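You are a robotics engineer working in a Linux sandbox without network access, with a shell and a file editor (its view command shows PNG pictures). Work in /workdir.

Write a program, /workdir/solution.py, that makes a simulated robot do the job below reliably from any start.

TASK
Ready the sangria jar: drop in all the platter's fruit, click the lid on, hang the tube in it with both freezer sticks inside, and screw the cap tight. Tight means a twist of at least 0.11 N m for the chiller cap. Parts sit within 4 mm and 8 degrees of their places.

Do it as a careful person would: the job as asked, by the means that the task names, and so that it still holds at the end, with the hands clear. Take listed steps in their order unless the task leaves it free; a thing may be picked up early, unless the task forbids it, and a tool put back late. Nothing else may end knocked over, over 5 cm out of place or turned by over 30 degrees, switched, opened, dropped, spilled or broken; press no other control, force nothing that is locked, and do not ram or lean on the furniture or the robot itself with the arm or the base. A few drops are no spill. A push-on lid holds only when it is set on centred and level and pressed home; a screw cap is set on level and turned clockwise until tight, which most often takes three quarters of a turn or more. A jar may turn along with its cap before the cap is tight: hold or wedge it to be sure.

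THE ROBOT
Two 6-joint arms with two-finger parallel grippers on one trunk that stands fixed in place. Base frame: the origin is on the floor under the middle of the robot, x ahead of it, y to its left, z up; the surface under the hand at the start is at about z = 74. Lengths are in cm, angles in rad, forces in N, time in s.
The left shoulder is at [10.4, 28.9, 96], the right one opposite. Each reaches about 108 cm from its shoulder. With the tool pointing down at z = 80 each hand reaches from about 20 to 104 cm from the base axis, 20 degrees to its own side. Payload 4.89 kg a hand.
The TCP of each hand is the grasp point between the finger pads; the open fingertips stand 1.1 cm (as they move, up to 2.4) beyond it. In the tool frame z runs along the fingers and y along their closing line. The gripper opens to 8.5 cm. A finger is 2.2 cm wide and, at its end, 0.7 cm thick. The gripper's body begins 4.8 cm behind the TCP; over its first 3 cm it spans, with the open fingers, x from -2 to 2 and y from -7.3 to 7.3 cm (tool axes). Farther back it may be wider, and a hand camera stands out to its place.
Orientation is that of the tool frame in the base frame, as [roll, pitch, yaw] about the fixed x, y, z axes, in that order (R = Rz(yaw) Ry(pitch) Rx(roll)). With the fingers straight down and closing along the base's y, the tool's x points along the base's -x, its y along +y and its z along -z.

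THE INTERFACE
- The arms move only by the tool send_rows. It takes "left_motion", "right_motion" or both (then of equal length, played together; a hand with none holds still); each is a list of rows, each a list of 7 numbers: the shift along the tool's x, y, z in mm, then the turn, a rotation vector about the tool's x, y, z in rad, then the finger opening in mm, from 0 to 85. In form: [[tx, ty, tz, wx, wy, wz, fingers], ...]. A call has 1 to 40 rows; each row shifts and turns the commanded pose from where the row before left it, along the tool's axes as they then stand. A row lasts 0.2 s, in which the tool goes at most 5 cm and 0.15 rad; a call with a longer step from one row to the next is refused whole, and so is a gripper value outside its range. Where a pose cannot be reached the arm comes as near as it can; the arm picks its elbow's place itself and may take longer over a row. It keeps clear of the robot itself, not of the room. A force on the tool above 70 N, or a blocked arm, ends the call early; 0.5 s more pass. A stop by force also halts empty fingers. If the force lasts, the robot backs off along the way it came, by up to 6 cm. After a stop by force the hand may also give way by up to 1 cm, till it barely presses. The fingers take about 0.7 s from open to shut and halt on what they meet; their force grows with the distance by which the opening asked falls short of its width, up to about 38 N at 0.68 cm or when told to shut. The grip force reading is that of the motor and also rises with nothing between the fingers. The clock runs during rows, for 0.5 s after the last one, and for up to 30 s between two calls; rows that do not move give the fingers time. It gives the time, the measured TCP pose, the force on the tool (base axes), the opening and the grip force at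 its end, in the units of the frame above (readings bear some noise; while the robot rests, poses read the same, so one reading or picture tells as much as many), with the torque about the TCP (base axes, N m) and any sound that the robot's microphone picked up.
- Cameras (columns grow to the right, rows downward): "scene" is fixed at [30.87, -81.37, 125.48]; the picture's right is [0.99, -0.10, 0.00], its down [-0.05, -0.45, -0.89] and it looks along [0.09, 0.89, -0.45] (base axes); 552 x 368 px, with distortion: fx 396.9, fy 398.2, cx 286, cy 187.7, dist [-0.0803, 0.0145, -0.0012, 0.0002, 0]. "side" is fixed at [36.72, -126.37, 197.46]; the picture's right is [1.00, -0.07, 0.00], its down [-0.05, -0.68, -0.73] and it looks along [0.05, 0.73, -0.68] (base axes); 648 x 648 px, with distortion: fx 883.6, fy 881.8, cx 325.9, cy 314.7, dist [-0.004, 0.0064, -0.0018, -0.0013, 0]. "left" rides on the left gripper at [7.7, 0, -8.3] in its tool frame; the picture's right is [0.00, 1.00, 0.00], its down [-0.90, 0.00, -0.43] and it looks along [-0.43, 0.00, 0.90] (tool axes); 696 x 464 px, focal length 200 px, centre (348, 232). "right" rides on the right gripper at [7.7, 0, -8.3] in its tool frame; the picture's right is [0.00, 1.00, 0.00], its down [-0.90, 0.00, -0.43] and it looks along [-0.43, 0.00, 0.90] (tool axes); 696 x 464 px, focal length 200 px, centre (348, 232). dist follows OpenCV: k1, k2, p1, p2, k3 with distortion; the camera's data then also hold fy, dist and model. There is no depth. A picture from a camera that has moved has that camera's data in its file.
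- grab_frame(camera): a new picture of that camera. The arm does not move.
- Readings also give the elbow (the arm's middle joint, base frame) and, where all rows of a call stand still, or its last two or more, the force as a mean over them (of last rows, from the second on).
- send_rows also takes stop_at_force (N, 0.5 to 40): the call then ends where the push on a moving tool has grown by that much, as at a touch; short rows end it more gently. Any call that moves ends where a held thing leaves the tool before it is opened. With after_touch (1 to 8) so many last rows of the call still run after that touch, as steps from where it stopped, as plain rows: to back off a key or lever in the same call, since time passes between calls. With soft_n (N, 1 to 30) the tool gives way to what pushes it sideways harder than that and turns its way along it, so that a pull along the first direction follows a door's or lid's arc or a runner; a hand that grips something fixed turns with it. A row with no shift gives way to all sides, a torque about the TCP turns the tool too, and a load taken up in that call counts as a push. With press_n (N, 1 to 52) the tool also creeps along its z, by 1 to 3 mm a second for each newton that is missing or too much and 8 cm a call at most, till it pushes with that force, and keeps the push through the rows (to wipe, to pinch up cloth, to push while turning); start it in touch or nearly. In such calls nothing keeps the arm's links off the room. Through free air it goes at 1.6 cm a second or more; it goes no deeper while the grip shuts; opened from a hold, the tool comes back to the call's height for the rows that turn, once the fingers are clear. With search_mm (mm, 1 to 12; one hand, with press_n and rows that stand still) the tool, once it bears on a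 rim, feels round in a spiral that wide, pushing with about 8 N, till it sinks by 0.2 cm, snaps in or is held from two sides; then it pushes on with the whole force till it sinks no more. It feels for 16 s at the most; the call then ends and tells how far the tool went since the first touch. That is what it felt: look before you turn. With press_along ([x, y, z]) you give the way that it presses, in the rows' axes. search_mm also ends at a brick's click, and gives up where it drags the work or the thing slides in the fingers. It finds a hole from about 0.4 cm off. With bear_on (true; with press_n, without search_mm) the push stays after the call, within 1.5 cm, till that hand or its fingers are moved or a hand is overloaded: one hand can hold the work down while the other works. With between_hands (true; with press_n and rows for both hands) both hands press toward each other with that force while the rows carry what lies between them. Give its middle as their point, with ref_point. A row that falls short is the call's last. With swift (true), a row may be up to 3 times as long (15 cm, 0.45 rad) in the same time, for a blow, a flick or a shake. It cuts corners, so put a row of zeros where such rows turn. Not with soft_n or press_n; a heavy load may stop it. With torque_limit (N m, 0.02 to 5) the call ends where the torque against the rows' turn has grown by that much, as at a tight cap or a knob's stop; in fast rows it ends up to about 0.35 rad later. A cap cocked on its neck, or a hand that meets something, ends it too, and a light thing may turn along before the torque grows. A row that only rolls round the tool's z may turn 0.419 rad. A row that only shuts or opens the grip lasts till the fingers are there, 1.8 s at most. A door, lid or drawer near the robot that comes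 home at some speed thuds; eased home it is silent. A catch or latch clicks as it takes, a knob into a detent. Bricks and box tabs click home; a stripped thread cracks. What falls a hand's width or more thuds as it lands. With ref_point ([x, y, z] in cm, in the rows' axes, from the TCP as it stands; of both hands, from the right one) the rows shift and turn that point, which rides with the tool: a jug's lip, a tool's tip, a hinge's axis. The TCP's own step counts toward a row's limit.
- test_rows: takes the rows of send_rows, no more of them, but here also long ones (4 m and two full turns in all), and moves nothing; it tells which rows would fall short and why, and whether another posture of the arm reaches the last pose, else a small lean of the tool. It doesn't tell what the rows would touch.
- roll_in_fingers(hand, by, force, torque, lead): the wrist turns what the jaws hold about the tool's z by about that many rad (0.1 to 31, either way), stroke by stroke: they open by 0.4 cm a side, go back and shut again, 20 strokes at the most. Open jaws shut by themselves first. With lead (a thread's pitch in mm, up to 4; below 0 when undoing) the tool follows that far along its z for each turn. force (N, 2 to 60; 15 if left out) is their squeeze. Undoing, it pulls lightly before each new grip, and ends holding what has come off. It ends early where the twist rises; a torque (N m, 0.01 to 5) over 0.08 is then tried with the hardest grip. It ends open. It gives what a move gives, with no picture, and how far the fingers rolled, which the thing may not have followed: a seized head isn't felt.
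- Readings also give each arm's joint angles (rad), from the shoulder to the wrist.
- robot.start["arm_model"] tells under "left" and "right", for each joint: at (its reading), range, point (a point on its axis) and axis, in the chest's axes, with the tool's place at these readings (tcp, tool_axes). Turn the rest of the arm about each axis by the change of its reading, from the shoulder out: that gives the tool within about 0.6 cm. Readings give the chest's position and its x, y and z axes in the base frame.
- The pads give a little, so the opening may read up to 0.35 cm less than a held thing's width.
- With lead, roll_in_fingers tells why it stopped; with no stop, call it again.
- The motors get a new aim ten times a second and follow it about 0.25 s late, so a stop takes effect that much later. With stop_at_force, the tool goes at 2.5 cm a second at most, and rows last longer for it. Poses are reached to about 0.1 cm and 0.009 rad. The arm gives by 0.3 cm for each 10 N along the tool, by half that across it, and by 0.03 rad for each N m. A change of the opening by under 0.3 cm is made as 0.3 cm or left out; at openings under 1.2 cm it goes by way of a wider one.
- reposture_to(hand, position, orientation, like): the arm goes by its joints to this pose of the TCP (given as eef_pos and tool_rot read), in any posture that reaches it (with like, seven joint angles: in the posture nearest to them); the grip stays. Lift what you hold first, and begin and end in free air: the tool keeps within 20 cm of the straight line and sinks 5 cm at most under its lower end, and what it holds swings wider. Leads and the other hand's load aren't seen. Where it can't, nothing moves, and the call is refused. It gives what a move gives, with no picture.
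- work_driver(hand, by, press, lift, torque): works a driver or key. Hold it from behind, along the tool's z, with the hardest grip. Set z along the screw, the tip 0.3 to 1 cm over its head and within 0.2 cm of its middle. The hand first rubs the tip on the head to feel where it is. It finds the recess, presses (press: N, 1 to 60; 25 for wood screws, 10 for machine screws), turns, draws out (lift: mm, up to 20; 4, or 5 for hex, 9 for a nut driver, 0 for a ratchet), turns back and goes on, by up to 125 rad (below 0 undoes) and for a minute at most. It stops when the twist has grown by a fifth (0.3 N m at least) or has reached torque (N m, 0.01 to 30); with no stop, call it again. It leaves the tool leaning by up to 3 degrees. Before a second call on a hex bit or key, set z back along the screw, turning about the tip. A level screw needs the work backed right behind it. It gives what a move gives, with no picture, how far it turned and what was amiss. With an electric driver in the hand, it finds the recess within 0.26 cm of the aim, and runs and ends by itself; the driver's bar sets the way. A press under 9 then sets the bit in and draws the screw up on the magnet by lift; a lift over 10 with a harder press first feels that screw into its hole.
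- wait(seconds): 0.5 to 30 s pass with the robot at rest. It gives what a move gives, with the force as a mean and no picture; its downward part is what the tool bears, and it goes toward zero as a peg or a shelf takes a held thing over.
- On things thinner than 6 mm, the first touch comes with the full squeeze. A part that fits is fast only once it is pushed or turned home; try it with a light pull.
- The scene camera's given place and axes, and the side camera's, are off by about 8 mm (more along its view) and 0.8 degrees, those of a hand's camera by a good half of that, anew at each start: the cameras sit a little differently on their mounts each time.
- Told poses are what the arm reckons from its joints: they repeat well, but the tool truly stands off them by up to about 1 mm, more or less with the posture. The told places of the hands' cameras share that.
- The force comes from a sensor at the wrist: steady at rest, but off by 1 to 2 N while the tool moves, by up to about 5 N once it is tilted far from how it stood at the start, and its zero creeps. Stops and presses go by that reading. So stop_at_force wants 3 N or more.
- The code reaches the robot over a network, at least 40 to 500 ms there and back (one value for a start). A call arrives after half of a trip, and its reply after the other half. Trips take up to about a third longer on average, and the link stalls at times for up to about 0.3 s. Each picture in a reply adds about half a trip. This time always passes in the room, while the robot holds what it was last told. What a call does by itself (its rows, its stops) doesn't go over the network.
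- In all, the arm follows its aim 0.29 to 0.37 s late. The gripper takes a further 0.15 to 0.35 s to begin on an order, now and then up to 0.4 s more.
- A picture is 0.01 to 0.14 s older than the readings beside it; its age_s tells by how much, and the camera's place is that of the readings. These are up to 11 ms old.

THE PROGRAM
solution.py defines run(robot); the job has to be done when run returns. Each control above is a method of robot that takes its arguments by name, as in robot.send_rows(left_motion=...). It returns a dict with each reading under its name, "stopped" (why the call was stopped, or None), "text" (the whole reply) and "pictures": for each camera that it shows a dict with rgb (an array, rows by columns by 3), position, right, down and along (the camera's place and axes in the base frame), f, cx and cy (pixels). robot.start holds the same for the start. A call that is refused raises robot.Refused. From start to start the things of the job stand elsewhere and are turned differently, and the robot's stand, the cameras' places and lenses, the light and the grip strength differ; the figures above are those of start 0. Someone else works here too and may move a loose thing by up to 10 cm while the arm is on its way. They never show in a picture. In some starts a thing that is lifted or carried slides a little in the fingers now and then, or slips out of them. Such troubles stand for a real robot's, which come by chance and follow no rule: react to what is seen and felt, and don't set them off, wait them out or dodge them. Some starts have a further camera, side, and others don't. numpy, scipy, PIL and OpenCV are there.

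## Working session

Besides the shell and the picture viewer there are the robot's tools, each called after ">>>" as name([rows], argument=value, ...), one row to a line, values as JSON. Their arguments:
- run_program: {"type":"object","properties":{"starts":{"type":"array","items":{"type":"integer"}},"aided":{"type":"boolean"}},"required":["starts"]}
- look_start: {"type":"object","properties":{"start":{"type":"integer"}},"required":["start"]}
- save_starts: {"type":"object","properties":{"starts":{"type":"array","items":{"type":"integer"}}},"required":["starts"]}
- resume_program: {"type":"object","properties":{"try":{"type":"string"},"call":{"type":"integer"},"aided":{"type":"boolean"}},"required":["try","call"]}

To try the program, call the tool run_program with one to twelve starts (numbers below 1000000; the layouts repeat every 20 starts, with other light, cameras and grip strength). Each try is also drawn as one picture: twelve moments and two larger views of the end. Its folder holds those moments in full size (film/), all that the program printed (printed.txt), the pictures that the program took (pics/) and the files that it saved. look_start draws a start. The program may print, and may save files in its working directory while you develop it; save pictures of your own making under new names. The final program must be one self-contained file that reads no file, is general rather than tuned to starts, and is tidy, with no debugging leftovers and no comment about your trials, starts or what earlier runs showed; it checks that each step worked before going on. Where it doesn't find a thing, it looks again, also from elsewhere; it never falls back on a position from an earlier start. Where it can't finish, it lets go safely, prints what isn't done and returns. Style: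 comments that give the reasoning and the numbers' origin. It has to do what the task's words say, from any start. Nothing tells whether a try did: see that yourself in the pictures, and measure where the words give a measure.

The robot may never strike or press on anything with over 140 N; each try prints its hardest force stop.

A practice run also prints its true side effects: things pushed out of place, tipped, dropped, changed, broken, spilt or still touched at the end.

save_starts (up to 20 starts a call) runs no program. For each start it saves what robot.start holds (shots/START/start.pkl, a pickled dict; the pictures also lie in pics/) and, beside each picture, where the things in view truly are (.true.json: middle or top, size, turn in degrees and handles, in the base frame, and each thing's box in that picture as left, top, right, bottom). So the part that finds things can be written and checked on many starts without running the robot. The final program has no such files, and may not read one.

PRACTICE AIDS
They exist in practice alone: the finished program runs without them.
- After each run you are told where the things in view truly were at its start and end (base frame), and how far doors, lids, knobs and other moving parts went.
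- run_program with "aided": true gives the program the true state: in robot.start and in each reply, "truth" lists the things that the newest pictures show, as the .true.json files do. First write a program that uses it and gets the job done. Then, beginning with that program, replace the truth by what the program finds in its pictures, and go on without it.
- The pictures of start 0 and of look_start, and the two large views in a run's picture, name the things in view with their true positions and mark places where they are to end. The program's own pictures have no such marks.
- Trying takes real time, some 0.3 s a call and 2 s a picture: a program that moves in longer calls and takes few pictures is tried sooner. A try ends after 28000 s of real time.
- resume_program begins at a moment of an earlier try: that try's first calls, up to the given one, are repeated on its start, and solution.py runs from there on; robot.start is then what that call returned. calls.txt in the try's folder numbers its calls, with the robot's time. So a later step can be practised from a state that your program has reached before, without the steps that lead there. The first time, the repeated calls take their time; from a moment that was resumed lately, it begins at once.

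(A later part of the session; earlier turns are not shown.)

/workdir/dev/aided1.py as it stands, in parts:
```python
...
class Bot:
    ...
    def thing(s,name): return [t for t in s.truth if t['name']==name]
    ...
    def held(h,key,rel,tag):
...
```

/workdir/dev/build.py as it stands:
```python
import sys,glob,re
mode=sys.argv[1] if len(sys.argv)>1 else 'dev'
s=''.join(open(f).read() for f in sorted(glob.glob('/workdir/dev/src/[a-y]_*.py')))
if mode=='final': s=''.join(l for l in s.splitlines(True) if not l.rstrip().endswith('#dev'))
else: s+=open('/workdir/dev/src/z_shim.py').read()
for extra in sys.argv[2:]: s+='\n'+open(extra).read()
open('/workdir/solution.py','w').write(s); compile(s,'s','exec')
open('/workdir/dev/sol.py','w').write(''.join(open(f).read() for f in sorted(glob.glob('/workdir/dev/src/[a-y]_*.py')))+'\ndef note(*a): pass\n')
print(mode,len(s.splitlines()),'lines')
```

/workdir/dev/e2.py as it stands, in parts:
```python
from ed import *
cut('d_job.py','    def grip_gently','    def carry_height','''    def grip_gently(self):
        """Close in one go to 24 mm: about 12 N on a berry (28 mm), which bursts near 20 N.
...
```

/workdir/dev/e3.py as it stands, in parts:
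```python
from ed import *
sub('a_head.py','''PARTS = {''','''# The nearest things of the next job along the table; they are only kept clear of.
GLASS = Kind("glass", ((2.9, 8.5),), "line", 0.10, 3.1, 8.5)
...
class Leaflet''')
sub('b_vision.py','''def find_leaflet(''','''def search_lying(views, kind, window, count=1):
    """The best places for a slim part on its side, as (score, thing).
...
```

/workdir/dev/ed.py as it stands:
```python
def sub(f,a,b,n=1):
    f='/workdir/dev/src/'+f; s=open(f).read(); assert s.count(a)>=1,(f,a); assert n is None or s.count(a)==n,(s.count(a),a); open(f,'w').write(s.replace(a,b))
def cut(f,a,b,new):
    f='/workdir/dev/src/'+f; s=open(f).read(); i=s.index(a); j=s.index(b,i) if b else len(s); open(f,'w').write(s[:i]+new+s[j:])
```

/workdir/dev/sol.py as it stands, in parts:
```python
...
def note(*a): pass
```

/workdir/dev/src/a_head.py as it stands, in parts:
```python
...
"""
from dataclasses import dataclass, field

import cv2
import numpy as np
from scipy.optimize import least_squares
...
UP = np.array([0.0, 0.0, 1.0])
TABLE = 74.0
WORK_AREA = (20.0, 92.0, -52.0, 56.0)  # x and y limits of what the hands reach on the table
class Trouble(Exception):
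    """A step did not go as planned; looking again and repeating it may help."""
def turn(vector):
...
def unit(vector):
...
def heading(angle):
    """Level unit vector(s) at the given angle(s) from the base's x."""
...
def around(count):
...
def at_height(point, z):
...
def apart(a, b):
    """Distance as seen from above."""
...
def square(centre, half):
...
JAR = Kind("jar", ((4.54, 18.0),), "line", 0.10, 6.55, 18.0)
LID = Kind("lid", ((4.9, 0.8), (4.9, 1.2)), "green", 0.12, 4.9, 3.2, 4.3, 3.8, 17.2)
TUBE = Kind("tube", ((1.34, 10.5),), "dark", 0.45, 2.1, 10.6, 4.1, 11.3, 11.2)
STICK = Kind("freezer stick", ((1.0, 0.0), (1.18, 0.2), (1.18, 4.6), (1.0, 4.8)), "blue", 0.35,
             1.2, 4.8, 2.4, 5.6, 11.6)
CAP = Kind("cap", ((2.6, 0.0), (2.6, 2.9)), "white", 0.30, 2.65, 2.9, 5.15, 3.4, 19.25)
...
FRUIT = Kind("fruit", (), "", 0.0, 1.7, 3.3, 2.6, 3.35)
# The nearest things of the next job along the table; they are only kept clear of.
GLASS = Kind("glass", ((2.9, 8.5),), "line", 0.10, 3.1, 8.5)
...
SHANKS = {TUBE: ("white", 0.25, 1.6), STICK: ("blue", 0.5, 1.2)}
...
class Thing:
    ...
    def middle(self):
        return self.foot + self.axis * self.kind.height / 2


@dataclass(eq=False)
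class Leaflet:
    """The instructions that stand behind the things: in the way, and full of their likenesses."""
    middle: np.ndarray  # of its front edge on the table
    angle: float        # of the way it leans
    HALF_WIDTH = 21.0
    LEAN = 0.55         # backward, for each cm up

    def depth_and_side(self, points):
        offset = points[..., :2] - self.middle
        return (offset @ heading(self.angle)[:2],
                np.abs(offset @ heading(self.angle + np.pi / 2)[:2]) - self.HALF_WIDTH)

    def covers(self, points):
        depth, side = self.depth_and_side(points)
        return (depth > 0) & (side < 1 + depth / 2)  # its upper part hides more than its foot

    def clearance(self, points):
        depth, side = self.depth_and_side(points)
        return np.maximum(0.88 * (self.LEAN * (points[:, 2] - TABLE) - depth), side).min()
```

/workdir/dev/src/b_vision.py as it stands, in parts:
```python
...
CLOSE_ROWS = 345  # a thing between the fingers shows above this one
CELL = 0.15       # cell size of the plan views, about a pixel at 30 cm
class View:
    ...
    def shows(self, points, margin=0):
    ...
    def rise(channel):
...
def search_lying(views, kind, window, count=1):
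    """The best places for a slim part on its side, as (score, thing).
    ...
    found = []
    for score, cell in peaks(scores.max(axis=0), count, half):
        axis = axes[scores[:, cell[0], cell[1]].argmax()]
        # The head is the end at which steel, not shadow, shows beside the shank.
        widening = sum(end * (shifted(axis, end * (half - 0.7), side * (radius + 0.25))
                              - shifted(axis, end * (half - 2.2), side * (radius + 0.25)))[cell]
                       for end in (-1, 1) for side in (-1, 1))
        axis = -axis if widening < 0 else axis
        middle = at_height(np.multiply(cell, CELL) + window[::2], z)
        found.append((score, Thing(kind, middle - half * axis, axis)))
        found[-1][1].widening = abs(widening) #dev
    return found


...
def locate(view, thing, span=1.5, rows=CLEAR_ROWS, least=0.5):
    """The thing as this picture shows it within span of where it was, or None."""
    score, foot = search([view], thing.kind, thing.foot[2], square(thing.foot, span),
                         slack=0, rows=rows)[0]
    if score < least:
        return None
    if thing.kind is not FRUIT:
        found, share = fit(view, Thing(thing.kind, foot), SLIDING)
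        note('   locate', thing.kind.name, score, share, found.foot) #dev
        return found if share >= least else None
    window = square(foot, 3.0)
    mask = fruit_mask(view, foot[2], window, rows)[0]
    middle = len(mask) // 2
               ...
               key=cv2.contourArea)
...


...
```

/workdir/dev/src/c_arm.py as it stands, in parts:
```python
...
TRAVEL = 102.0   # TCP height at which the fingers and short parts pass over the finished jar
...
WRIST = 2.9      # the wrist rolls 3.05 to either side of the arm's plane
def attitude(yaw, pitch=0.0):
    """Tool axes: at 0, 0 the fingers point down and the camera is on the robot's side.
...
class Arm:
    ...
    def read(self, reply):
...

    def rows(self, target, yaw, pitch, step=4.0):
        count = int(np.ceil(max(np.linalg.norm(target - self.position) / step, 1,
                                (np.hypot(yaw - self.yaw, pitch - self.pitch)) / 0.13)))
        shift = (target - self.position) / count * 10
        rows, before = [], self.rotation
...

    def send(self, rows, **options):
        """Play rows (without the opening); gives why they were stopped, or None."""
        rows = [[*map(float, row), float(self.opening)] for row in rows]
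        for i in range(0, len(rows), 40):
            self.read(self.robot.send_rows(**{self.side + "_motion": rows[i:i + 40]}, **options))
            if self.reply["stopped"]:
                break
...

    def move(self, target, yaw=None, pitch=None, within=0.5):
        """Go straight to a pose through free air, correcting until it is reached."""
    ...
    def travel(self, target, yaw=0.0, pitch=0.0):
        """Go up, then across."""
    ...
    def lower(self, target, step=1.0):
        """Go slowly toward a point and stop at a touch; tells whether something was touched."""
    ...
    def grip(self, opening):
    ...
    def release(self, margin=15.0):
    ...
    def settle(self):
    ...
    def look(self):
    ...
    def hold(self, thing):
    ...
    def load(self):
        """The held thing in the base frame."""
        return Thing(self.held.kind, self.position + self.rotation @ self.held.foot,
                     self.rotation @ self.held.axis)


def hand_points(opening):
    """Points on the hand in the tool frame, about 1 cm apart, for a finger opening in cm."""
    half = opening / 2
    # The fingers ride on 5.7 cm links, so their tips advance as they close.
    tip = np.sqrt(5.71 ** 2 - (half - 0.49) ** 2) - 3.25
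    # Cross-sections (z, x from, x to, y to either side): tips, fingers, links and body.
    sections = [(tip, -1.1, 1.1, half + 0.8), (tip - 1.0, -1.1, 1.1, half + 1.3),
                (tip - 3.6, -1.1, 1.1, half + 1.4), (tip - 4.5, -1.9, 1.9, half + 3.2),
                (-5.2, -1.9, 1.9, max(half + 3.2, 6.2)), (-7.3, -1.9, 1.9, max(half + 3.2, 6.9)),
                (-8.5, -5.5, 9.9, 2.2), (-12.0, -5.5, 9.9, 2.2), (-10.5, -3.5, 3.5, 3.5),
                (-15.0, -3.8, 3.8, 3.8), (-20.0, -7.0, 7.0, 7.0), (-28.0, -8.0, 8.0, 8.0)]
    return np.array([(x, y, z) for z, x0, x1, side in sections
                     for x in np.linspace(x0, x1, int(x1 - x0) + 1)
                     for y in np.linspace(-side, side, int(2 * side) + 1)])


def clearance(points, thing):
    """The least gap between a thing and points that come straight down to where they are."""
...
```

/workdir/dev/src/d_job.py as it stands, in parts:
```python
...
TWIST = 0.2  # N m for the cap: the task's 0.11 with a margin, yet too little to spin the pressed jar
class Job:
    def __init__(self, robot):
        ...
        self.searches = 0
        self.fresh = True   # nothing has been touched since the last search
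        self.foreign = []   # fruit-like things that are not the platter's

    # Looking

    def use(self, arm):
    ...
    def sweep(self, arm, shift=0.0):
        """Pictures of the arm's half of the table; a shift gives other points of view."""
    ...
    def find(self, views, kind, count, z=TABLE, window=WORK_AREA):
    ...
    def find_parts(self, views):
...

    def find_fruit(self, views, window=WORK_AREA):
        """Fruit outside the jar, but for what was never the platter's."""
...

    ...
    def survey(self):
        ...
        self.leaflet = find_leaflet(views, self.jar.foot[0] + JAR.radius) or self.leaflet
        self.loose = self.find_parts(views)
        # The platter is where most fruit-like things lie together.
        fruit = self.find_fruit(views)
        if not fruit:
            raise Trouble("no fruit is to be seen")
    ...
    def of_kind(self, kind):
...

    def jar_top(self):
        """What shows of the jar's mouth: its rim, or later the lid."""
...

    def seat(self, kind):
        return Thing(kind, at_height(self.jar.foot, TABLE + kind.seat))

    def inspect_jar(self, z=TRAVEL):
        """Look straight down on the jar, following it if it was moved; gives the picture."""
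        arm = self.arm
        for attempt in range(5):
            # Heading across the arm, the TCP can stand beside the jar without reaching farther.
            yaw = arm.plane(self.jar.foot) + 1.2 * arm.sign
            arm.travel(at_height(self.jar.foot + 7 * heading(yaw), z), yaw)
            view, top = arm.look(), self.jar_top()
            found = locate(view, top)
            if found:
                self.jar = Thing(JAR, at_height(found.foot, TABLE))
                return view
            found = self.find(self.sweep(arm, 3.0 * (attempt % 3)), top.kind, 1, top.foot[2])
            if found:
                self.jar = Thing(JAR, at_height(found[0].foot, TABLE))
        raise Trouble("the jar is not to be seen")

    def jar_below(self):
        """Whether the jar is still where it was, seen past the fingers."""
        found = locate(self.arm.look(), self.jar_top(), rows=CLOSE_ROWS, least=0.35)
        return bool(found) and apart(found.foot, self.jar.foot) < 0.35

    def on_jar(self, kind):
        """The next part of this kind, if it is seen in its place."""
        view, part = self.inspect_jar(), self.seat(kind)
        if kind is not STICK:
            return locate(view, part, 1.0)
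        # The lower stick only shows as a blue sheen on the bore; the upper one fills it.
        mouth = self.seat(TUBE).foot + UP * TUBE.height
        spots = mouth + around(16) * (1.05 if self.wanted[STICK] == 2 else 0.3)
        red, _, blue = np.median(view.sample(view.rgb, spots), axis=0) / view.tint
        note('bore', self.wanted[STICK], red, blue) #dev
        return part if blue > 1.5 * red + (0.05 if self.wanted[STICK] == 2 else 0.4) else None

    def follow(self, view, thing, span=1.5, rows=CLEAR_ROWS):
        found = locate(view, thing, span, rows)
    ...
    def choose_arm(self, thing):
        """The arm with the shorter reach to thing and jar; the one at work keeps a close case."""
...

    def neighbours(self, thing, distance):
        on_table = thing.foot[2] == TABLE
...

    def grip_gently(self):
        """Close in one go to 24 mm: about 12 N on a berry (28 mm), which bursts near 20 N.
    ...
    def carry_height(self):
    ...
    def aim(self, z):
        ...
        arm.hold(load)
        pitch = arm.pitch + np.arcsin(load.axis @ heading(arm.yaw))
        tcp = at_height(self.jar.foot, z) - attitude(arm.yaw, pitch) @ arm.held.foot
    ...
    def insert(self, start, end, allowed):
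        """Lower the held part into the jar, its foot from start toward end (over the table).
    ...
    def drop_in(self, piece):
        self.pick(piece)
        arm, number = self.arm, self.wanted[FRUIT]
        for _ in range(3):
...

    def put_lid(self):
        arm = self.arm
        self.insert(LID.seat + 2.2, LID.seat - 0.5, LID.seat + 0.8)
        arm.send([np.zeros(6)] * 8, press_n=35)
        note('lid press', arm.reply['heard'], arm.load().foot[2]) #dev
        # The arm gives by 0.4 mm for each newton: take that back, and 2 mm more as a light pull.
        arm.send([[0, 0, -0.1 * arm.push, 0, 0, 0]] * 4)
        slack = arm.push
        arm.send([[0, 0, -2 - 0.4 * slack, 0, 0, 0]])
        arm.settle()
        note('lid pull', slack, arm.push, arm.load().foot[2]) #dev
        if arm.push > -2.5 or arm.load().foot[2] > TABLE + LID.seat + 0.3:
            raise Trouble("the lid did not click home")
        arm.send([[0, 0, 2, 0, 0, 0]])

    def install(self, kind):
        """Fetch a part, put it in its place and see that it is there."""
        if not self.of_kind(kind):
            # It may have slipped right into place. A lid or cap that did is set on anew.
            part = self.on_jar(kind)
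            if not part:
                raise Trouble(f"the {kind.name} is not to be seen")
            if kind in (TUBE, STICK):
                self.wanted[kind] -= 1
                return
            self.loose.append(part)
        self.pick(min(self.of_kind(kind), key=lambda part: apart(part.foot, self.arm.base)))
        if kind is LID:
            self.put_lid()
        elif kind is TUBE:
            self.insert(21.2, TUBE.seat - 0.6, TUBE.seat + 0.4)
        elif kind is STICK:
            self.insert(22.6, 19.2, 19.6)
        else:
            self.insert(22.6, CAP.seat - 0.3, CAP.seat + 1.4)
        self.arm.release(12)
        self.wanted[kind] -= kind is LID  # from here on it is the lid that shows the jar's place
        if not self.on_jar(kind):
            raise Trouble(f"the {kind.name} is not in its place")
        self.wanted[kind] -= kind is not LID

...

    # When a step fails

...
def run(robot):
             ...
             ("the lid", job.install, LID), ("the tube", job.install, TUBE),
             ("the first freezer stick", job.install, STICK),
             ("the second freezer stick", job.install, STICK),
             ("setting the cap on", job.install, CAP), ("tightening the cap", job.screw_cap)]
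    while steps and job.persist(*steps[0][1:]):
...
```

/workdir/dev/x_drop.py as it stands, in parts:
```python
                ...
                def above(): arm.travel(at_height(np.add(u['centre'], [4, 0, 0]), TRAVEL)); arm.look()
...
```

```bash
cd /workdir/dev; cp -r src src_v2; cat > /tmp/e1.py <<'E'
import sys; sys.path.insert(0,'/workdir/dev')
from ed import *
# ---- head
sub('a_head.py','from dataclasses import dataclass, field\n','from dataclasses import dataclass, field\nfrom functools import lru_cache\nfrom itertools import combinations_with_replacement\n')
cut('a_head.py','# The nearest things of the next job','PARTS =','')
sub('a_head.py','''        return self.foot + self.axis * self.kind.height / 2
''','''        return self.foot + self.axis * self.kind.height / 2

    @property
    def spine(self):
        return self.foot + np.linspace(0, self.kind.height, 5)[:, None] * self.axis

    def lean(self, yaw):
        """The angle by which its head leans toward a heading."""
        return np.arctan2(self.axis @ heading(yaw), self.axis[2])

    def clearance(self, points):
        """The least gap to points that come straight down to where they are."""
        if self.kind is JAR:
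            # Belly, shoulder and neck with the lid's flange; then the lid's neck with the tube.
            z = points[:, 2] - TABLE
            radius = np.interp(z, [10.5, 15.0, 18.5, 18.6], [6.55, 4.9, 4.9, 2.7])
            return np.maximum(apart(points, self.foot) - radius, z - 22).min()
        spine, radius = self.spine, self.kind.radius
        top = spine[:, 2].max() + radius * np.hypot(*self.axis[:2])
        return np.maximum(apart(points[:, None], spine).min(axis=1) - radius,
                          points[:, 2] - top).min()
''')
# ---- vision
sub('b_vision.py','''        middle = at_height(np.multiply(cell, CELL) + window[::2], z)
        found.append((score, Thing(kind, middle - half * axis, axis)))
        found[-1][1].widening = abs(widening) #dev
''','''        foot = at_height(np.multiply(cell, CELL) + window[::2], z) - half * axis
        # It rests on its head, which is wider than its shank.
        found.append((score, Thing(kind, foot, unit(2 * half * axis + UP * (kind.radius - radius)))))
        note('   lying', kind.name, score, widening, found[-1][1].middle, axis) #dev
''')
sub('b_vision.py','''where it was, or None."""
''','''where it was, or None."""
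    if thing.lying:
        score, found = search_lying([view], thing.kind, square(thing.middle, span))[0]
        return found if score > 0.65 else None
''')
# ---- arm
cut('c_arm.py','    def rows(self','        shift = (target','''    def rows(self, target, yaw, pitch, step=4.0, swing=0.13):
        count = int(np.ceil(max(np.linalg.norm(target - self.position) / step, 1,
                                np.hypot(yaw - self.yaw, pitch - self.pitch) / swing)))
''')
sub('c_arm.py','''    def send(self, rows, **options):
        """Play rows (without the opening); gives why they were stopped, or None."""
        rows = [[*map(float, row), float(self.opening)] for row in rows]
        for i in range(0, len(rows), 40):
            self.read(self.robot.send_rows(**{self.side + "_motion": rows[i:i + 40]}, **options))
''','''    def motion(self, rows):
        return {self.side + "_motion": [[*map(float, row), float(self.opening)] for row in rows]}

    def reaches(self, target, yaw, pitch):
        rows = self.rows(target, yaw, pitch, step=10.0, swing=0.3)
        return "fall short" not in self.robot.test_rows(**self.motion(rows))["text"]

    def send(self, rows, **options):
        """Play rows (without the opening); gives why they were stopped, or None."""
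        for i in range(0, len(rows), 40):
            self.read(self.robot.send_rows(**self.motion(rows[i:i + 40]), **options))
''')
sub('c_arm.py','''                     self.rotation @ self.held.axis)


def hand_points''','''                     self.rotation @ self.held.axis)

    def body(self, tcp, yaw, pitch):
        """Points on the hand and the wrist's underside, if the tool stood like that."""
        rotation = attitude(yaw, pitch)
        # By the arm's model, the wrist's links are 24.2, 10 and 12.7 long and at right angles.
        first = tcp - 24.2 * rotation[:, 2]
        side = heading(self.plane(first) + np.pi / 2)
        second = first + 10.0 * unit(np.cross(side, rotation[:, 2]))
        corners = [tcp - 18 * rotation[:, 2], first, second, second + 12.7 * self.sign * side]
        wrist = np.linspace(corners[:-1], corners[1:], 4).reshape(-1, 1, 3)
        wrist = wrist + 4.5 * unit(np.r_[around(8), around(8) - UP, [-UP]])
        return np.r_[tcp + hand_points(self.opening / 10) @ rotation.T, wrist.reshape(-1, 3)]


@lru_cache
def hand_points''')
sub('c_arm.py','''(-15.0, -3.8, 3.8, 3.8), (-20.0, -7.0, 7.0, 7.0), (-28.0, -8.0, 8.0, 8.0)]''','''(-15.0, -3.8, 3.8, 3.8)]''')
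sub('c_arm.py','tips, fingers, links and body.','fingers, links, body, camera and flange.')
cut('c_arm.py','def clearance(points, thing)',None,'')
# ---- job
sub('d_job.py','''        self.foreign = []   # fruit-like things that are not the platter's
''','''        self.foreign = []   # fruit-like things that are not the platter's
        self.spots = None   # places at and between the parts: these are known to be on the table
''')
sub('d_job.py','''    def find_fruit(self''','''    def find_toppled(self, views):
        """The slim parts that were not found standing. Glare on the platter scores up to 0.75."""
        toppled = []
        for kind in SHANKS:
            missing = self.wanted[kind] - len(self.of_kind(kind))
            if missing:
                toppled += [thing for score, thing in search_lying(views, kind, WORK_AREA, 4)
                            if score > 0.76
                            and not (self.leaflet and self.leaflet.covers(thing.middle))
                            and all(apart(thing.middle, o.foot) > 3 for o in self.loose)][:missing]
        return toppled

    def find_fruit(self''')
sub('d_job.py','''        self.loose = self.find_parts(views)
        # The platter''','''        self.loose = self.find_parts(views)
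        self.spots = np.array([(a.foot + b.foot) / 2 for a, b in
                               combinations_with_replacement([self.jar] + self.loose, 2)])
        # The platter''')
sub('d_job.py','''                break
        self.fresh = True
''','''                break
        self.loose += self.find_toppled(views)
        self.fresh = True
''')
cut('d_job.py','    def jar_top(self)','    def on_jar','''    def seat(self, kind):
        return Thing(kind, at_height(self.jar.foot, TABLE + kind.seat))

    def jar_tops(self):
        """What may show of the jar's mouth: the lid or, until that is on, the rim."""
        return [self.seat(LID)] + [self.jar] * self.wanted[LID]

    def locate_jar(self, view, **options):
        for top in self.jar_tops():
            found = locate(view, top, **options)
            if found:
                return Thing(JAR, at_height(found.foot, TABLE))
        return None

    def inspect_jar(self, z=TRAVEL):
        """Look straight down on the jar, following it if it was moved; gives the picture."""
        arm = self.arm
        for attempt in range(5):
            # Heading across the arm, the TCP can stand beside the jar without reaching farther.
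            yaw = arm.plane(self.jar.foot) + 1.2 * arm.sign
            arm.travel(at_height(self.jar.foot + 7 * heading(yaw), z), yaw)
            view = arm.look()
            found = self.locate_jar(view)
            if found:
                self.jar = found
                return view
            views = self.sweep(arm, 3.0 * (attempt % 3))
            for top in self.jar_tops():
                for found in self.find(views, top.kind, 1, top.foot[2]):
                    self.jar = Thing(JAR, at_height(found.foot, TABLE))
        raise Trouble("the jar is not to be seen")

    def jar_below(self):
        """Whether the jar is still where it was, seen past the fingers."""
        found = self.locate_jar(self.arm.look(), rows=CLOSE_ROWS, least=0.35)
        return bool(found) and apart(found.foot, self.jar.foot) < 0.35

''')
cut('d_job.py','    def neighbours(self','    def grip_gently','''    def obstacles(self, thing):
        """What the hand has to keep clear of at a thing; none of it is as high as the jar's top."""
        if thing.foot[2] > TABLE + JAR.height / 2:
            return []
        others = [self.jar, self.leaflet] + self.loose + self.foreign
        return [other for other in others if other and other is not thing]

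    def risk(self, tcp, yaw, pitch, obstacles):
        """A cost for a pose: none with 1.5 cm to spare all round, and endless if it would touch."""
        points = self.arm.body(tcp, yaw, pitch)
        gap = min([other.clearance(points) for other in obstacles] + [1.5])
        # The things of the next job, low glasses among them, may begin 6 cm right of this one's.
        low = points[points[:, 2] < TABLE + 12]
        trespass = np.max(self.spots[:, 1].min() - 5 - low[:, 1], initial=0)
        return 1.5 - gap + 0.3 * trespass + 0.1 * abs(yaw) if gap > 0.2 else np.inf

    def choose(self, options, purpose):
        """Of (cost, pose) pairs, the cheapest pose that the arm reaches."""
        for cost, pose in sorted(options, key=lambda option: option[0])[:40]:
            if cost < np.inf and self.arm.reaches(*pose):
                note('chosen', purpose, cost, pose) #dev
                return pose
        raise Trouble(f"there is no room to {purpose}")

    def plan_grip(self, thing):
        """TCP, yaw and pitch for taking a thing.

        It is best taken with the hand leaning by half as much as it does: straight down if it
        stands, and by 45 degrees toward its head if it lies, so that the hand can stand it up.
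        """
        kind, plane = thing.kind, self.arm.plane(thing.foot)
        yaws = plane + np.arange(-WRIST, WRIST + 0.01, 0.1)
        point = thing.foot + UP * kind.grip
        if thing.lying:
            yaws = np.arctan2(thing.axis[1], thing.axis[0]) + np.pi * np.arange(-2, 3)
            yaws = yaws[np.abs(yaws - plane) < WRIST]
            point = at_height(thing.middle, TABLE + 2.7)
        elif kind is FRUIT and apart(thing.foot, self.platter) > 15:
            point -= 0.5 * UP  # it is off the platter
        options, obstacles = [], self.obstacles(thing)
        for yaw in yaws:
            for pitch in (0.0, 0.4, -0.4, 0.8, -0.8):
                # Leaning fingers hold it with their ends, whose corners need 0.25 more height.
                tcp = point - 1.5 * np.sin(pitch) * heading(yaw) + 0.25 * UP * bool(pitch)
                cost = self.risk(tcp, yaw, pitch, obstacles)
                if abs(pitch + thing.lean(yaw) / 2) > 0.1:
                    cost += 3 + abs(pitch)
                if kind is FRUIT:  # a chunk sits best across its least width
                    cost += np.ptp(thing.outline @ heading(yaw + np.pi / 2)[:2])
                options.append((cost, (tcp, yaw, pitch)))
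        return self.choose(options, f"grip the {kind.name}")

    def look_over(self, thing):
        """Find a thing again from above, and see that its neighbours have not moved."""
        self.arm.travel(at_height(thing.middle + [4, 0, 0], TRAVEL))
        view = self.arm.look()
        found = self.follow(view, thing, 2.0)
        thing.foot, thing.axis, thing.outline = found.foot, found.axis, found.outline
        for other in [self.jar] + self.loose:
            if (not self.fresh and other is not thing and apart(other.foot, thing.foot) < 16
                    and view.shows(other.spine[-1], margin=40)):
                if not (self.locate_jar(view) if other is self.jar else locate(view, other, 2.0)):
                    raise Trouble(f"the {other.kind.name} is not where it was")
        self.fresh = False

    def take(self, thing):
        """Close the fingers on a thing; tells whether it stands straight under the hand."""
        kind = thing.kind
        self.use(self.choose_arm(thing))
        arm = self.arm
        width = 2 * SHANKS[kind][2] if thing.lying else kind.width
        arm.opening = 10 * width + 18
        self.look_over(thing)
        tcp, yaw, pitch = self.plan_grip(thing)
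        straight = not (pitch or thing.lying)
        arm.move(at_height(tcp, TRAVEL - 2), yaw, pitch)
        if straight:
            # Look again just over it: this is sharper, and it may have been moved meanwhile.
            if arm.lower(tcp + 6 * UP):
                raise Trouble(f"the hand met something over the {kind.name}")
            found = self.follow(arm.look(), thing, 1.0, CLOSE_ROWS)
            if kind is not FRUIT:
                thing.foot, tcp = found.foot, at_height(found.foot, tcp[2])
        if arm.lower(tcp):
            if arm.position[2] > tcp[2] + 1.0:  # more than the platter's floor or rim accounts for
                raise Trouble(f"the hand met something at the {kind.name}")
            arm.move(arm.position + 0.3 * UP)
        if kind is FRUIT:
            self.grip_gently()
        else:
            if straight:
                thing.foot = self.follow(arm.look(), thing, 0.8, CLOSE_ROWS).foot
            arm.grip(0)
            if abs(arm.width - width) > 0.45:
                raise Trouble(f"the fingers missed the {kind.name}")
        arm.hold(thing)
        arm.held.foot[1] = arm.held.axis[1] = 0.0  # the fingers centre it
        self.loose.remove(thing)
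        self.source = arm.position, arm.yaw, arm.pitch
        return straight

    def set_aside(self):
        """Put the held part down where there is room, upright if the hand can lean that far."""
        arm, kind = self.arm, self.arm.held.kind
        lean, obstacles = arm.load().lean(arm.yaw), self.obstacles(arm.load())
        upright = abs(arm.pitch + lean) < 0.9
        pitch = arm.pitch + lean * upright
        arm.rise(self.carry_height())
        options = []
        for spot in self.spots[apart(self.spots, self.platter) > 19]:  # its corners reach 17
            middle = spot + UP * (kind.height / 2 if upright else kind.radius)
            space = min(other.clearance(spot[None]) for other in obstacles)
            if space < 2 + (kind.radius if upright else kind.height / 2):
                continue
            for yaw in arm.plane(spot) + np.arange(-2.5, 2.6, 0.25):
                tcp = middle - attitude(yaw, pitch) @ arm.held.middle
                cost = self.risk(tcp, yaw, pitch, obstacles) - 0.5 * min(space, 10)
                if not upright:  # the next grip has to stand it up
                    cost += self.risk(tcp, yaw, -lean / 2, obstacles)
                options.append((cost, (tcp, yaw, pitch)))
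        tcp, yaw, pitch = self.choose(options, f"put the {kind.name} down")
        arm.move(at_height(tcp, arm.position[2]), yaw, pitch)
        if arm.lower(tcp + 1.5 * UP) or not arm.lower(tcp - 1.5 * UP, step=0.3):
            raise Trouble(f"the {kind.name} did not meet the table as expected")
        part = Thing(kind, at_height(arm.load().foot, TABLE)) if upright else arm.load()
        note('set aside', kind.name, arm.load().foot, arm.load().axis, arm.push) #dev
        arm.release()
        arm.rise()
        self.loose.append(part)
        return part

    def pick(self, part):
        """Take a part straight from above. One that lies or is hemmed in is first set free."""
        for _ in range(4):
            if self.take(part):
                return
            part = self.set_aside()
        raise Trouble(f"the {part.kind.name} can't be stood up")

''')
sub('d_job.py','pitch = arm.pitch + np.arcsin(load.axis @ heading(arm.yaw))','pitch = arm.pitch + load.lean(arm.yaw)')
sub('d_job.py','''        self.pick(piece)
''','''        self.take(piece)
''')
cut('d_job.py','    def put_lid(self)','    # When a step fails','''    def put_lid(self):
        """Press the lid home, and try it with a light pull."""
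        arm = self.arm
        on_mouth = arm.load().foot[2] > TABLE + JAR.height / 2
        for force in (35, 45, 52):  # such fits take up to 30 N
            if not on_mouth:
                self.insert(LID.seat + 2.2, LID.seat - 0.5, LID.seat + 0.8)
            arm.send([np.zeros(6)] * 8, press_n=force)
            note('lid press', arm.reply['heard'], arm.load().foot[2]) #dev
            # The arm gives by 0.4 mm for each newton: take that back, and 2 mm more as the pull.
            arm.send([[0, 0, -0.1 * arm.push, 0, 0, 0]] * 4)
            arm.send([[0, 0, -2 - 0.4 * arm.push, 0, 0, 0]])
            arm.settle()
            note('lid pull', arm.push, arm.load().foot[2]) #dev
            on_mouth, low = arm.push < -2.5, arm.load().foot[2] < TABLE + LID.seat + 0.3
            arm.send([[0, 0, 2, 0, 0, 0]])
            if on_mouth and low:
                return
        if on_mouth:
            arm.release(12)  # to lift it would lift the jar
        raise Trouble("the lid did not click home")

    def install(self, kind):
        """Fetch each part of a kind, put it in its place and see that it is there."""
        while self.wanted[kind]:
            if not self.of_kind(kind):
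                # It may have slipped right into place. A lid or cap that did is set on anew.
                part = self.on_jar(kind)
                if not part:
                    raise Trouble(f"the {kind.name} is not to be seen")
                if kind in (TUBE, STICK):
                    self.wanted[kind] -= 1
                    continue
                self.loose.append(part)
            self.pick(min(self.of_kind(kind), key=lambda part: apart(part.foot, self.arm.base)))
            if kind is LID:
                self.put_lid()
            elif kind is TUBE:  # its foot starts 0.8 over the lid's neck
                self.insert(21.2, TUBE.seat - 0.6, TUBE.seat + 0.4)
            elif kind is STICK:  # half of it goes into the tube, whose top is at 21.8
                self.insert(22.6, 19.2, 19.6)
            else:
                self.insert(22.6, CAP.seat - 0.3, CAP.seat + 1.4)
            self.arm.release(12)
            if not self.on_jar(kind):
                raise Trouble(f"the {kind.name} is not in its place")
            self.wanted[kind] -= 1

    def stroke(self, way):
        """Turn the cap by 4 rad, clockwise if way is 1; tells whether it stopped the turn.

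        Pressing on it keeps the jar from turning along.
        """
        arm = self.arm
        arm.release()
        arm.move(at_height(self.jar.foot, arm.position[2]), arm.plane(self.jar.foot) + 2.0 * way,
                 within=0.05)
        arm.grip(0)
        if abs(arm.width - CAP.width) > 0.45:
            raise Trouble("the fingers missed the cap")
        stopped = arm.send([[0, 0, 0, 0, 0, 0.1 * way]] * 40, press_n=10,
                           torque_limit=TWIST if way > 0 else 3 * TWIST)
        note('stroke', way, stopped, arm.position, arm.yaw - arm.plane(self.jar.foot), arm.twist, arm.push) #dev
        return bool(stopped)

    def screw_cap(self):
        arm = self.arm
        arm.opening = 10 * CAP.width + 15
        self.inspect_jar()
        arm.move(at_height(self.jar.foot, TRAVEL), arm.plane(self.jar.foot) + 2.0)
        if not self.jar_below() or arm.lower(self.seat(CAP).foot + UP * (CAP.grip + 0.6)):
            raise Trouble("the fingers missed the cap")
        for count in range(8):
            if self.stroke(1):
                if count or arm.yaw < arm.plane(self.jar.foot) - 1.0:
                    break
                self.stroke(-1)  # stopped within half a turn, it is cocked: turn it back
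        # The stop springs back, so the twist is built up again in small steps and read at rest.
        for _ in range(12):
            arm.send([[0, 0, 0, 0, 0, 0.015]] + [np.zeros(6)] * 3, press_n=15)
            if arm.twist > TWIST:
                break
        twist = arm.twist
        note('twist', twist, arm.position, arm.push) #dev
        arm.release()
        view = self.inspect_jar()
        if twist <= TWIST or not locate(view, self.seat(CAP), 0.5):
            raise Trouble("the cap is not tight")

''')
sub('d_job.py','''             ("the first freezer stick", job.install, STICK),
             ("the second freezer stick", job.install, STICK),
             ("setting the cap on", job.install, CAP), ("tightening the cap", job.screw_cap)]''','''             ("the freezer sticks", job.install, STICK), ("setting the cap on", job.install, CAP),
             ("tightening the cap", job.screw_cap)]''')
E
python /tmp/e1.py; python build.py dev; grep -h "lid pull\|stroke \|twist" /workdir/runs/01[37]_*/log.txt | cut -c1-200 | head -50
```

```text
dev 1265 lines
496 lid pull 1.50 -6.30 90.87
586 lid pull 8.10 -7.10 90.84
814 stroke None [58.31 -6.32 97.01] -1.62 0.06 8.80
838 stroke None [58.3  -6.31 96.83] -1.61 0.03 9.20
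860 stroke None [58.31 -6.25 96.63] -1.62 0.05 9.00
877 stroke stopped in row 10 (right hand): the torque grew by the amount asked; the commanded pose is now the measured one [58.37 -6.23 96.61] 1.63 -0.14 0.50
881 twist 0.31 [58.37 -6.21 96.6 ] 15.40
705 lid pull 1.60 -8.30 91.10
913 stroke None [29.66 -0.27 96.97] -1.24 0.00 9.70
934 stroke None [29.66 -0.18 96.75] -1.23 0.00 10.60
957 stroke None [29.66 -0.17 96.57] -1.24 0.00 11.20
973 stroke stopped in row 9 (right hand): the torque grew by the amount asked; the commanded pose is now the measured one [29.68 -0.23 96.51] 2.05 -0.10 1.10
974 twist 0.23 [29.68 -0.22 96.51] 13.70
473 lid pull 5.00 -5.70 90.97
660 stroke None [49.84 -0.45 97.03] -1.47 0.01 11.30
681 stroke None [49.85 -0.5  96.76] -1.47 0.01 9.80
701 stroke None [49.85 -0.52 96.5 ] -1.47 0.01 9.40
716 stroke stopped in row 9 (right hand): the torque grew by the amount asked; the commanded pose is now the measured one [49.87 -0.49 96.54] 1.80 -0.12 1.00
719 twist 0.30 [49.86 -0.47 96.55] 16.10
```

```bash
cd /workdir/dev; cat > /tmp/e2.py <<'E'
import sys; sys.path.insert(0,'/workdir/dev')
from ed import *
sub('d_job.py','''        arm = self.arm
        arm.release()
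        arm.move(at_height(self.jar.foot, arm.position[2]), arm.plane(self.jar.foot) + 2.0 * way,
                 within=0.05)
''','''        arm = self.arm
        place = at_height(self.jar.foot, arm.position[2])
        arm.grip(10 * CAP.width + 15)
        arm.move(place, arm.plane(place) + 2.0 * way, within=0.05)
''')
cut('d_job.py','        for count in range(8):\n            if self.stroke','        # The stop springs','''        turned = 0.0
        for _ in range(9):
            stopped = self.stroke(1)
            turned += arm.plane(self.jar.foot) + 2.0 - arm.yaw
            if stopped and turned > np.pi:
                break
            if stopped:  # within half a turn, it is cocked rather than tight: turn it back
                self.stroke(-1)
                turned = 0.0
        else:
            raise Trouble("the cap does not run down its thread")
''')
E
python /tmp/e2.py
cat > x_topple.py <<'E'
_aim = Job.aim; _left = {TUBE: 1, STICK: 1}
def _aim2(self, z):
    arm = self.arm; kind = arm.held.kind
    if _left.get(kind):
        _left[kind] -= 1
        rng = np.random.default_rng(int(abs(arm.mount[0]) * 1e6) + len(kind.name))
        p0 = arm.position.copy(); arm.rise(104)
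        for _ in range(50):
            p = p0 + heading(rng.uniform(0, 7)) * rng.uniform(0, 6); yaw = arm.plane(p) + rng.uniform(-2.8, 2.8); pitch = rng.choice([-.8, .8])
            p[2] = TABLE + (12 if kind is TUBE else 7.5)
            if self.risk(p, yaw, pitch, self.obstacles(Thing(kind, at_height(p, TABLE)))) < 3 and arm.reaches(p, yaw, pitch): break
        arm.move(at_height(p, 104), yaw, pitch); arm.move(p, yaw, pitch)
        note('INJECT', kind.name, p, yaw, pitch)
        arm.held = None; arm.grip(85); arm.settle(); arm.rise(); raise Trouble('injected')
    return _aim(self, z)
Job.aim = _aim2
def _fill(self): self.wanted[FRUIT] = 0; self.foreign += self.of_kind(FRUIT); self.loose = [t for t in self.loose if t.kind is not FRUIT]
Job.fill = _fill
Job.screw_cap = lambda self: None
E
python build.py dev x_topple.py
```

```text
dev 1291 lines
```

>>> run_program(starts=[0,1,2], aided=true)

```text
start 0: the program ran to its end; ended at 567 s after 356 calls; force stops 0; side effects: none; picture: runs/025_start0/film.png
truly, at the start (base frame, cm): sangria jar middle [31.9, 1.7, 83.0], turned 153.0 degrees; orange chunk middle [40.9, 32.4, 75.7], turned -129.0 degrees; orange chunk middle [49.5, 20.1, 75.7], turned 113.0 degrees; orange chunk middle [55.2, 27.2, 75.7], turned -118.0 degrees; apple chunk middle [41.9, 26.4, 75.7], turned 89.0 degrees; apple chunk middle [47.9, 33.4, 75.7], turned 72.0 degrees; small strawberry middle [42.6, 19.3, 75.9], turned -159.0 degrees; small strawberry middle [48.6, 26.5, 75.9], turned -89.0 degrees; small strawberry middle [54.4, 34.7, 75.9], turned 50.0 degrees; chiller tube middle [56.0, 6.3, 79.3], turned 94.0 degrees; freezer stick middle [54.2, -23.2, 76.4], turned 46.0 degrees; freezer stick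 middle [46.0, -35.7, 76.4], turned 155.0 degrees; jar lid middle [50.0, -6.4, 75.6], turned 155.0 degrees; chiller cap middle [36.9, -19.9, 75.4], turned 132.0 degrees; leaflet middle [73.9, -10.0, 87.3], turned -88.0 degrees; fruit platter middle [48.5, 26.8, 74.7], turned -86.0 degrees
truly, at the end (base frame, cm): sangria jar middle [31.9, 1.7, 83.0], turned 153.0 degrees; orange chunk middle [40.9, 32.4, 75.7], turned -129.0 degrees; orange chunk middle [49.5, 20.1, 75.7], turned 113.0 degrees; orange chunk middle [55.2, 27.2, 75.7], turned -118.0 degrees; apple chunk middle [41.9, 26.4, 75.7], turned 89.0 degrees; apple chunk middle [47.9, 33.4, 75.7], turned 72.0 degrees; small strawberry middle [42.6, 19.3, 75.9], turned -159.0 degrees; small strawberry middle [48.6, 26.5, 75.9], turned -89.0 degrees; small strawberry middle [54.4, 34.7, 75.9], turned 50.0 degrees; chiller tube middle [31.9, 1.7, 90.5], turned -84.0 degrees; freezer stick middle [31.8, 1.8, 88.0], turned 22.0 degrees; freezer stick middle [31.8, 1.7, 92.8], turned -56.0 degrees; jar lid middle [31.9, 1.7, 92.8], turned 127.0 degrees; chiller cap middle [31.9, 1.7, 95.5], turned 110.0 degrees; spritzer glass middle [33.5, -57.5, 78.2], turned -90.0 degrees; spritzer glass middle [44.5, -57.5, 78.2], turned -90.0 degrees
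trying again: injected
trying again: injected
the jar is ready

start 1: the program ran to its end; ended at 461 s after 314 calls; force stops 0; side effects: sg tube on the floor; picture: runs/025_start1/film.png
truly, at the start (base frame, cm): sangria jar middle [58.3, -6.3, 83.0], turned 7.0 degrees; orange chunk middle [44.1, 38.1, 75.7], turned -131.0 degrees; orange chunk middle [52.3, 25.5, 75.7], turned 111.0 degrees; orange chunk middle [58.3, 32.5, 75.7], turned -120.0 degrees; apple chunk middle [44.9, 32.0, 75.7], turned 87.0 degrees; apple chunk middle [51.1, 38.9, 75.7], turned 70.0 degrees; small strawberry middle [45.4, 25.0, 75.9], turned -161.0 degrees; small strawberry middle [51.6, 32.0, 75.9], turned -90.0 degrees; small strawberry middle [57.7, 40.0, 75.9], turned 48.0 degrees; chiller tube middle [43.5, 15.4, 79.3], turned -69.0 degrees; freezer stick middle [61.7, 9.7, 76.4], turned 13.0 degrees; freezer stick middle [47.3, -19.1, 76.4], turned 180.0 degrees; jar lid middle [41.4, 2.2, 75.6], turned 155.0 degrees; chiller cap middle [62.7, -27.7, 75.4], turned -42.0 degrees; fruit platter middle [51.6, 32.3, 74.7], turned -88.0 degrees; leaflet middle [83.5, 8.2, 87.3], turned -91.0 degrees
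truly, at the end (base frame, cm): sangria jar middle [58.3, -6.3, 83.0], turned 7.0 degrees; orange chunk middle [44.1, 38.1, 75.7], turned -131.0 degrees; orange chunk middle [52.3, 25.5, 75.7], turned 111.0 degrees; orange chunk middle [58.3, 32.5, 75.7], turned -120.0 degrees; apple chunk middle [44.9, 32.0, 75.7], turned 87.0 degrees; apple chunk middle [51.1, 38.9, 75.7], turned 70.0 degrees; small strawberry middle [45.4, 25.0, 75.9], turned -161.0 degrees; small strawberry middle [51.6, 32.0, 75.9], turned -90.0 degrees; small strawberry middle [57.7, 40.0, 75.9], turned 48.0 degrees; chiller tube middle [61.0, -40.1, 1.9], turned -110.0 degrees; freezer stick middle [61.7, 9.7, 76.4], turned 13.0 degrees; freezer stick middle [47.3, -19.1, 76.4], turned 180.0 degrees; jar lid middle [58.3, -6.3, 92.8], turned -169.0 degrees; chiller cap middle [62.7, -27.7, 75.4], turned -42.0 degrees; spritzer glass middle [43.5, -47.5, 78.2], turned -90.0 degrees; spritzer glass middle [54.5, -47.5, 78.2], turned -90.0 degrees
trying again: injected
trying again: the tube is not where it was
trying again: the tube is not to be seen
trying again: the tube is not where it was
trying again: the tube is not where it was
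trying again: the tube is not where it was
trying again: the tube is not where it was
trying again: the tube is not where it was
not done: the tube, the freezer sticks, setting the cap on, tightening the cap

start 2: the program ran to its end; ended at 716 s after 453 calls; force stops 0; side effects: none; picture: runs/025_start2/film.png
truly, at the start (base frame, cm): sangria jar middle [38.0, 1.0, 83.0], turned 166.0 degrees; orange chunk middle [35.8, 31.0, 75.7], turned -140.0 degrees; orange chunk middle [42.0, 17.4, 75.7], turned 102.0 degrees; orange chunk middle [49.0, 23.3, 75.7], turned -129.0 degrees; apple chunk middle [35.7, 25.0, 75.7], turned 78.0 degrees; apple chunk middle [42.9, 30.7, 75.7], turned 61.0 degrees; small strawberry middle [35.1, 17.9, 75.9], turned -170.0 degrees; small strawberry middle [42.3, 23.8, 75.9], turned -99.0 degrees; small strawberry middle [49.6, 30.8, 75.9], turned 40.0 degrees; chiller tube middle [27.5, -28.0, 79.3], turned -45.0 degrees; freezer stick middle [57.4, -30.2, 76.4], turned -67.0 degrees; freezer stick middle [45.0, -28.3, 76.4], turned 112.0 degrees; jar lid middle [41.9, -16.6, 75.6], turned -94.0 degrees; chiller cap middle [56.5, -7.1, 75.4], turned -14.0 degrees; leaflet middle [73.7, -3.7, 87.3], turned -93.0 degrees; fruit platter middle [42.3, 24.1, 74.7], turned -97.0 degrees
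truly, at the end (base frame, cm): sangria jar middle [38.1, 0.8, 83.0], turned 166.0 degrees; orange chunk middle [35.8, 31.0, 75.7], turned -140.0 degrees; orange chunk middle [42.0, 17.4, 75.7], turned 102.0 degrees; orange chunk middle [49.0, 23.3, 75.7], turned -129.0 degrees; apple chunk middle [35.7, 25.0, 75.7], turned 78.0 degrees; apple chunk middle [42.9, 30.7, 75.7], turned 61.0 degrees; small strawberry middle [35.1, 17.9, 75.9], turned -170.0 degrees; small strawberry middle [42.3, 23.8, 75.9], turned -99.0 degrees; small strawberry middle [49.6, 30.8, 75.9], turned 40.0 degrees; chiller tube middle [38.1, 0.8, 90.5], turned -76.0 degrees; freezer stick middle [57.4, -30.2, 76.4], turned -67.0 degrees; freezer stick middle [44.9, -28.0, 75.2], turned 31.0 degrees; jar lid middle [38.1, 0.8, 92.8], turned -168.0 degrees; chiller cap middle [56.5, -7.1, 75.4], turned -14.0 degrees; spritzer glass middle [33.5, -57.5, 78.2], turned -90.0 degrees; fruit platter middle [42.3, 24.1, 74.7], turned -97.0 degrees
trying again: the lid is not where it was
trying again: injected
trying again: injected
trying again: the freezer stick is not where it was
trying again: the freezer stick is not where it was
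trying again: the freezer stick is not where it was
trying again: the freezer stick is not where it was
trying again: the freezer stick is not where it was
trying again: the freezer stick is not where it was
trying again: the freezer stick is not where it was
not done: the freezer sticks, setting the cap on, tightening the cap
```

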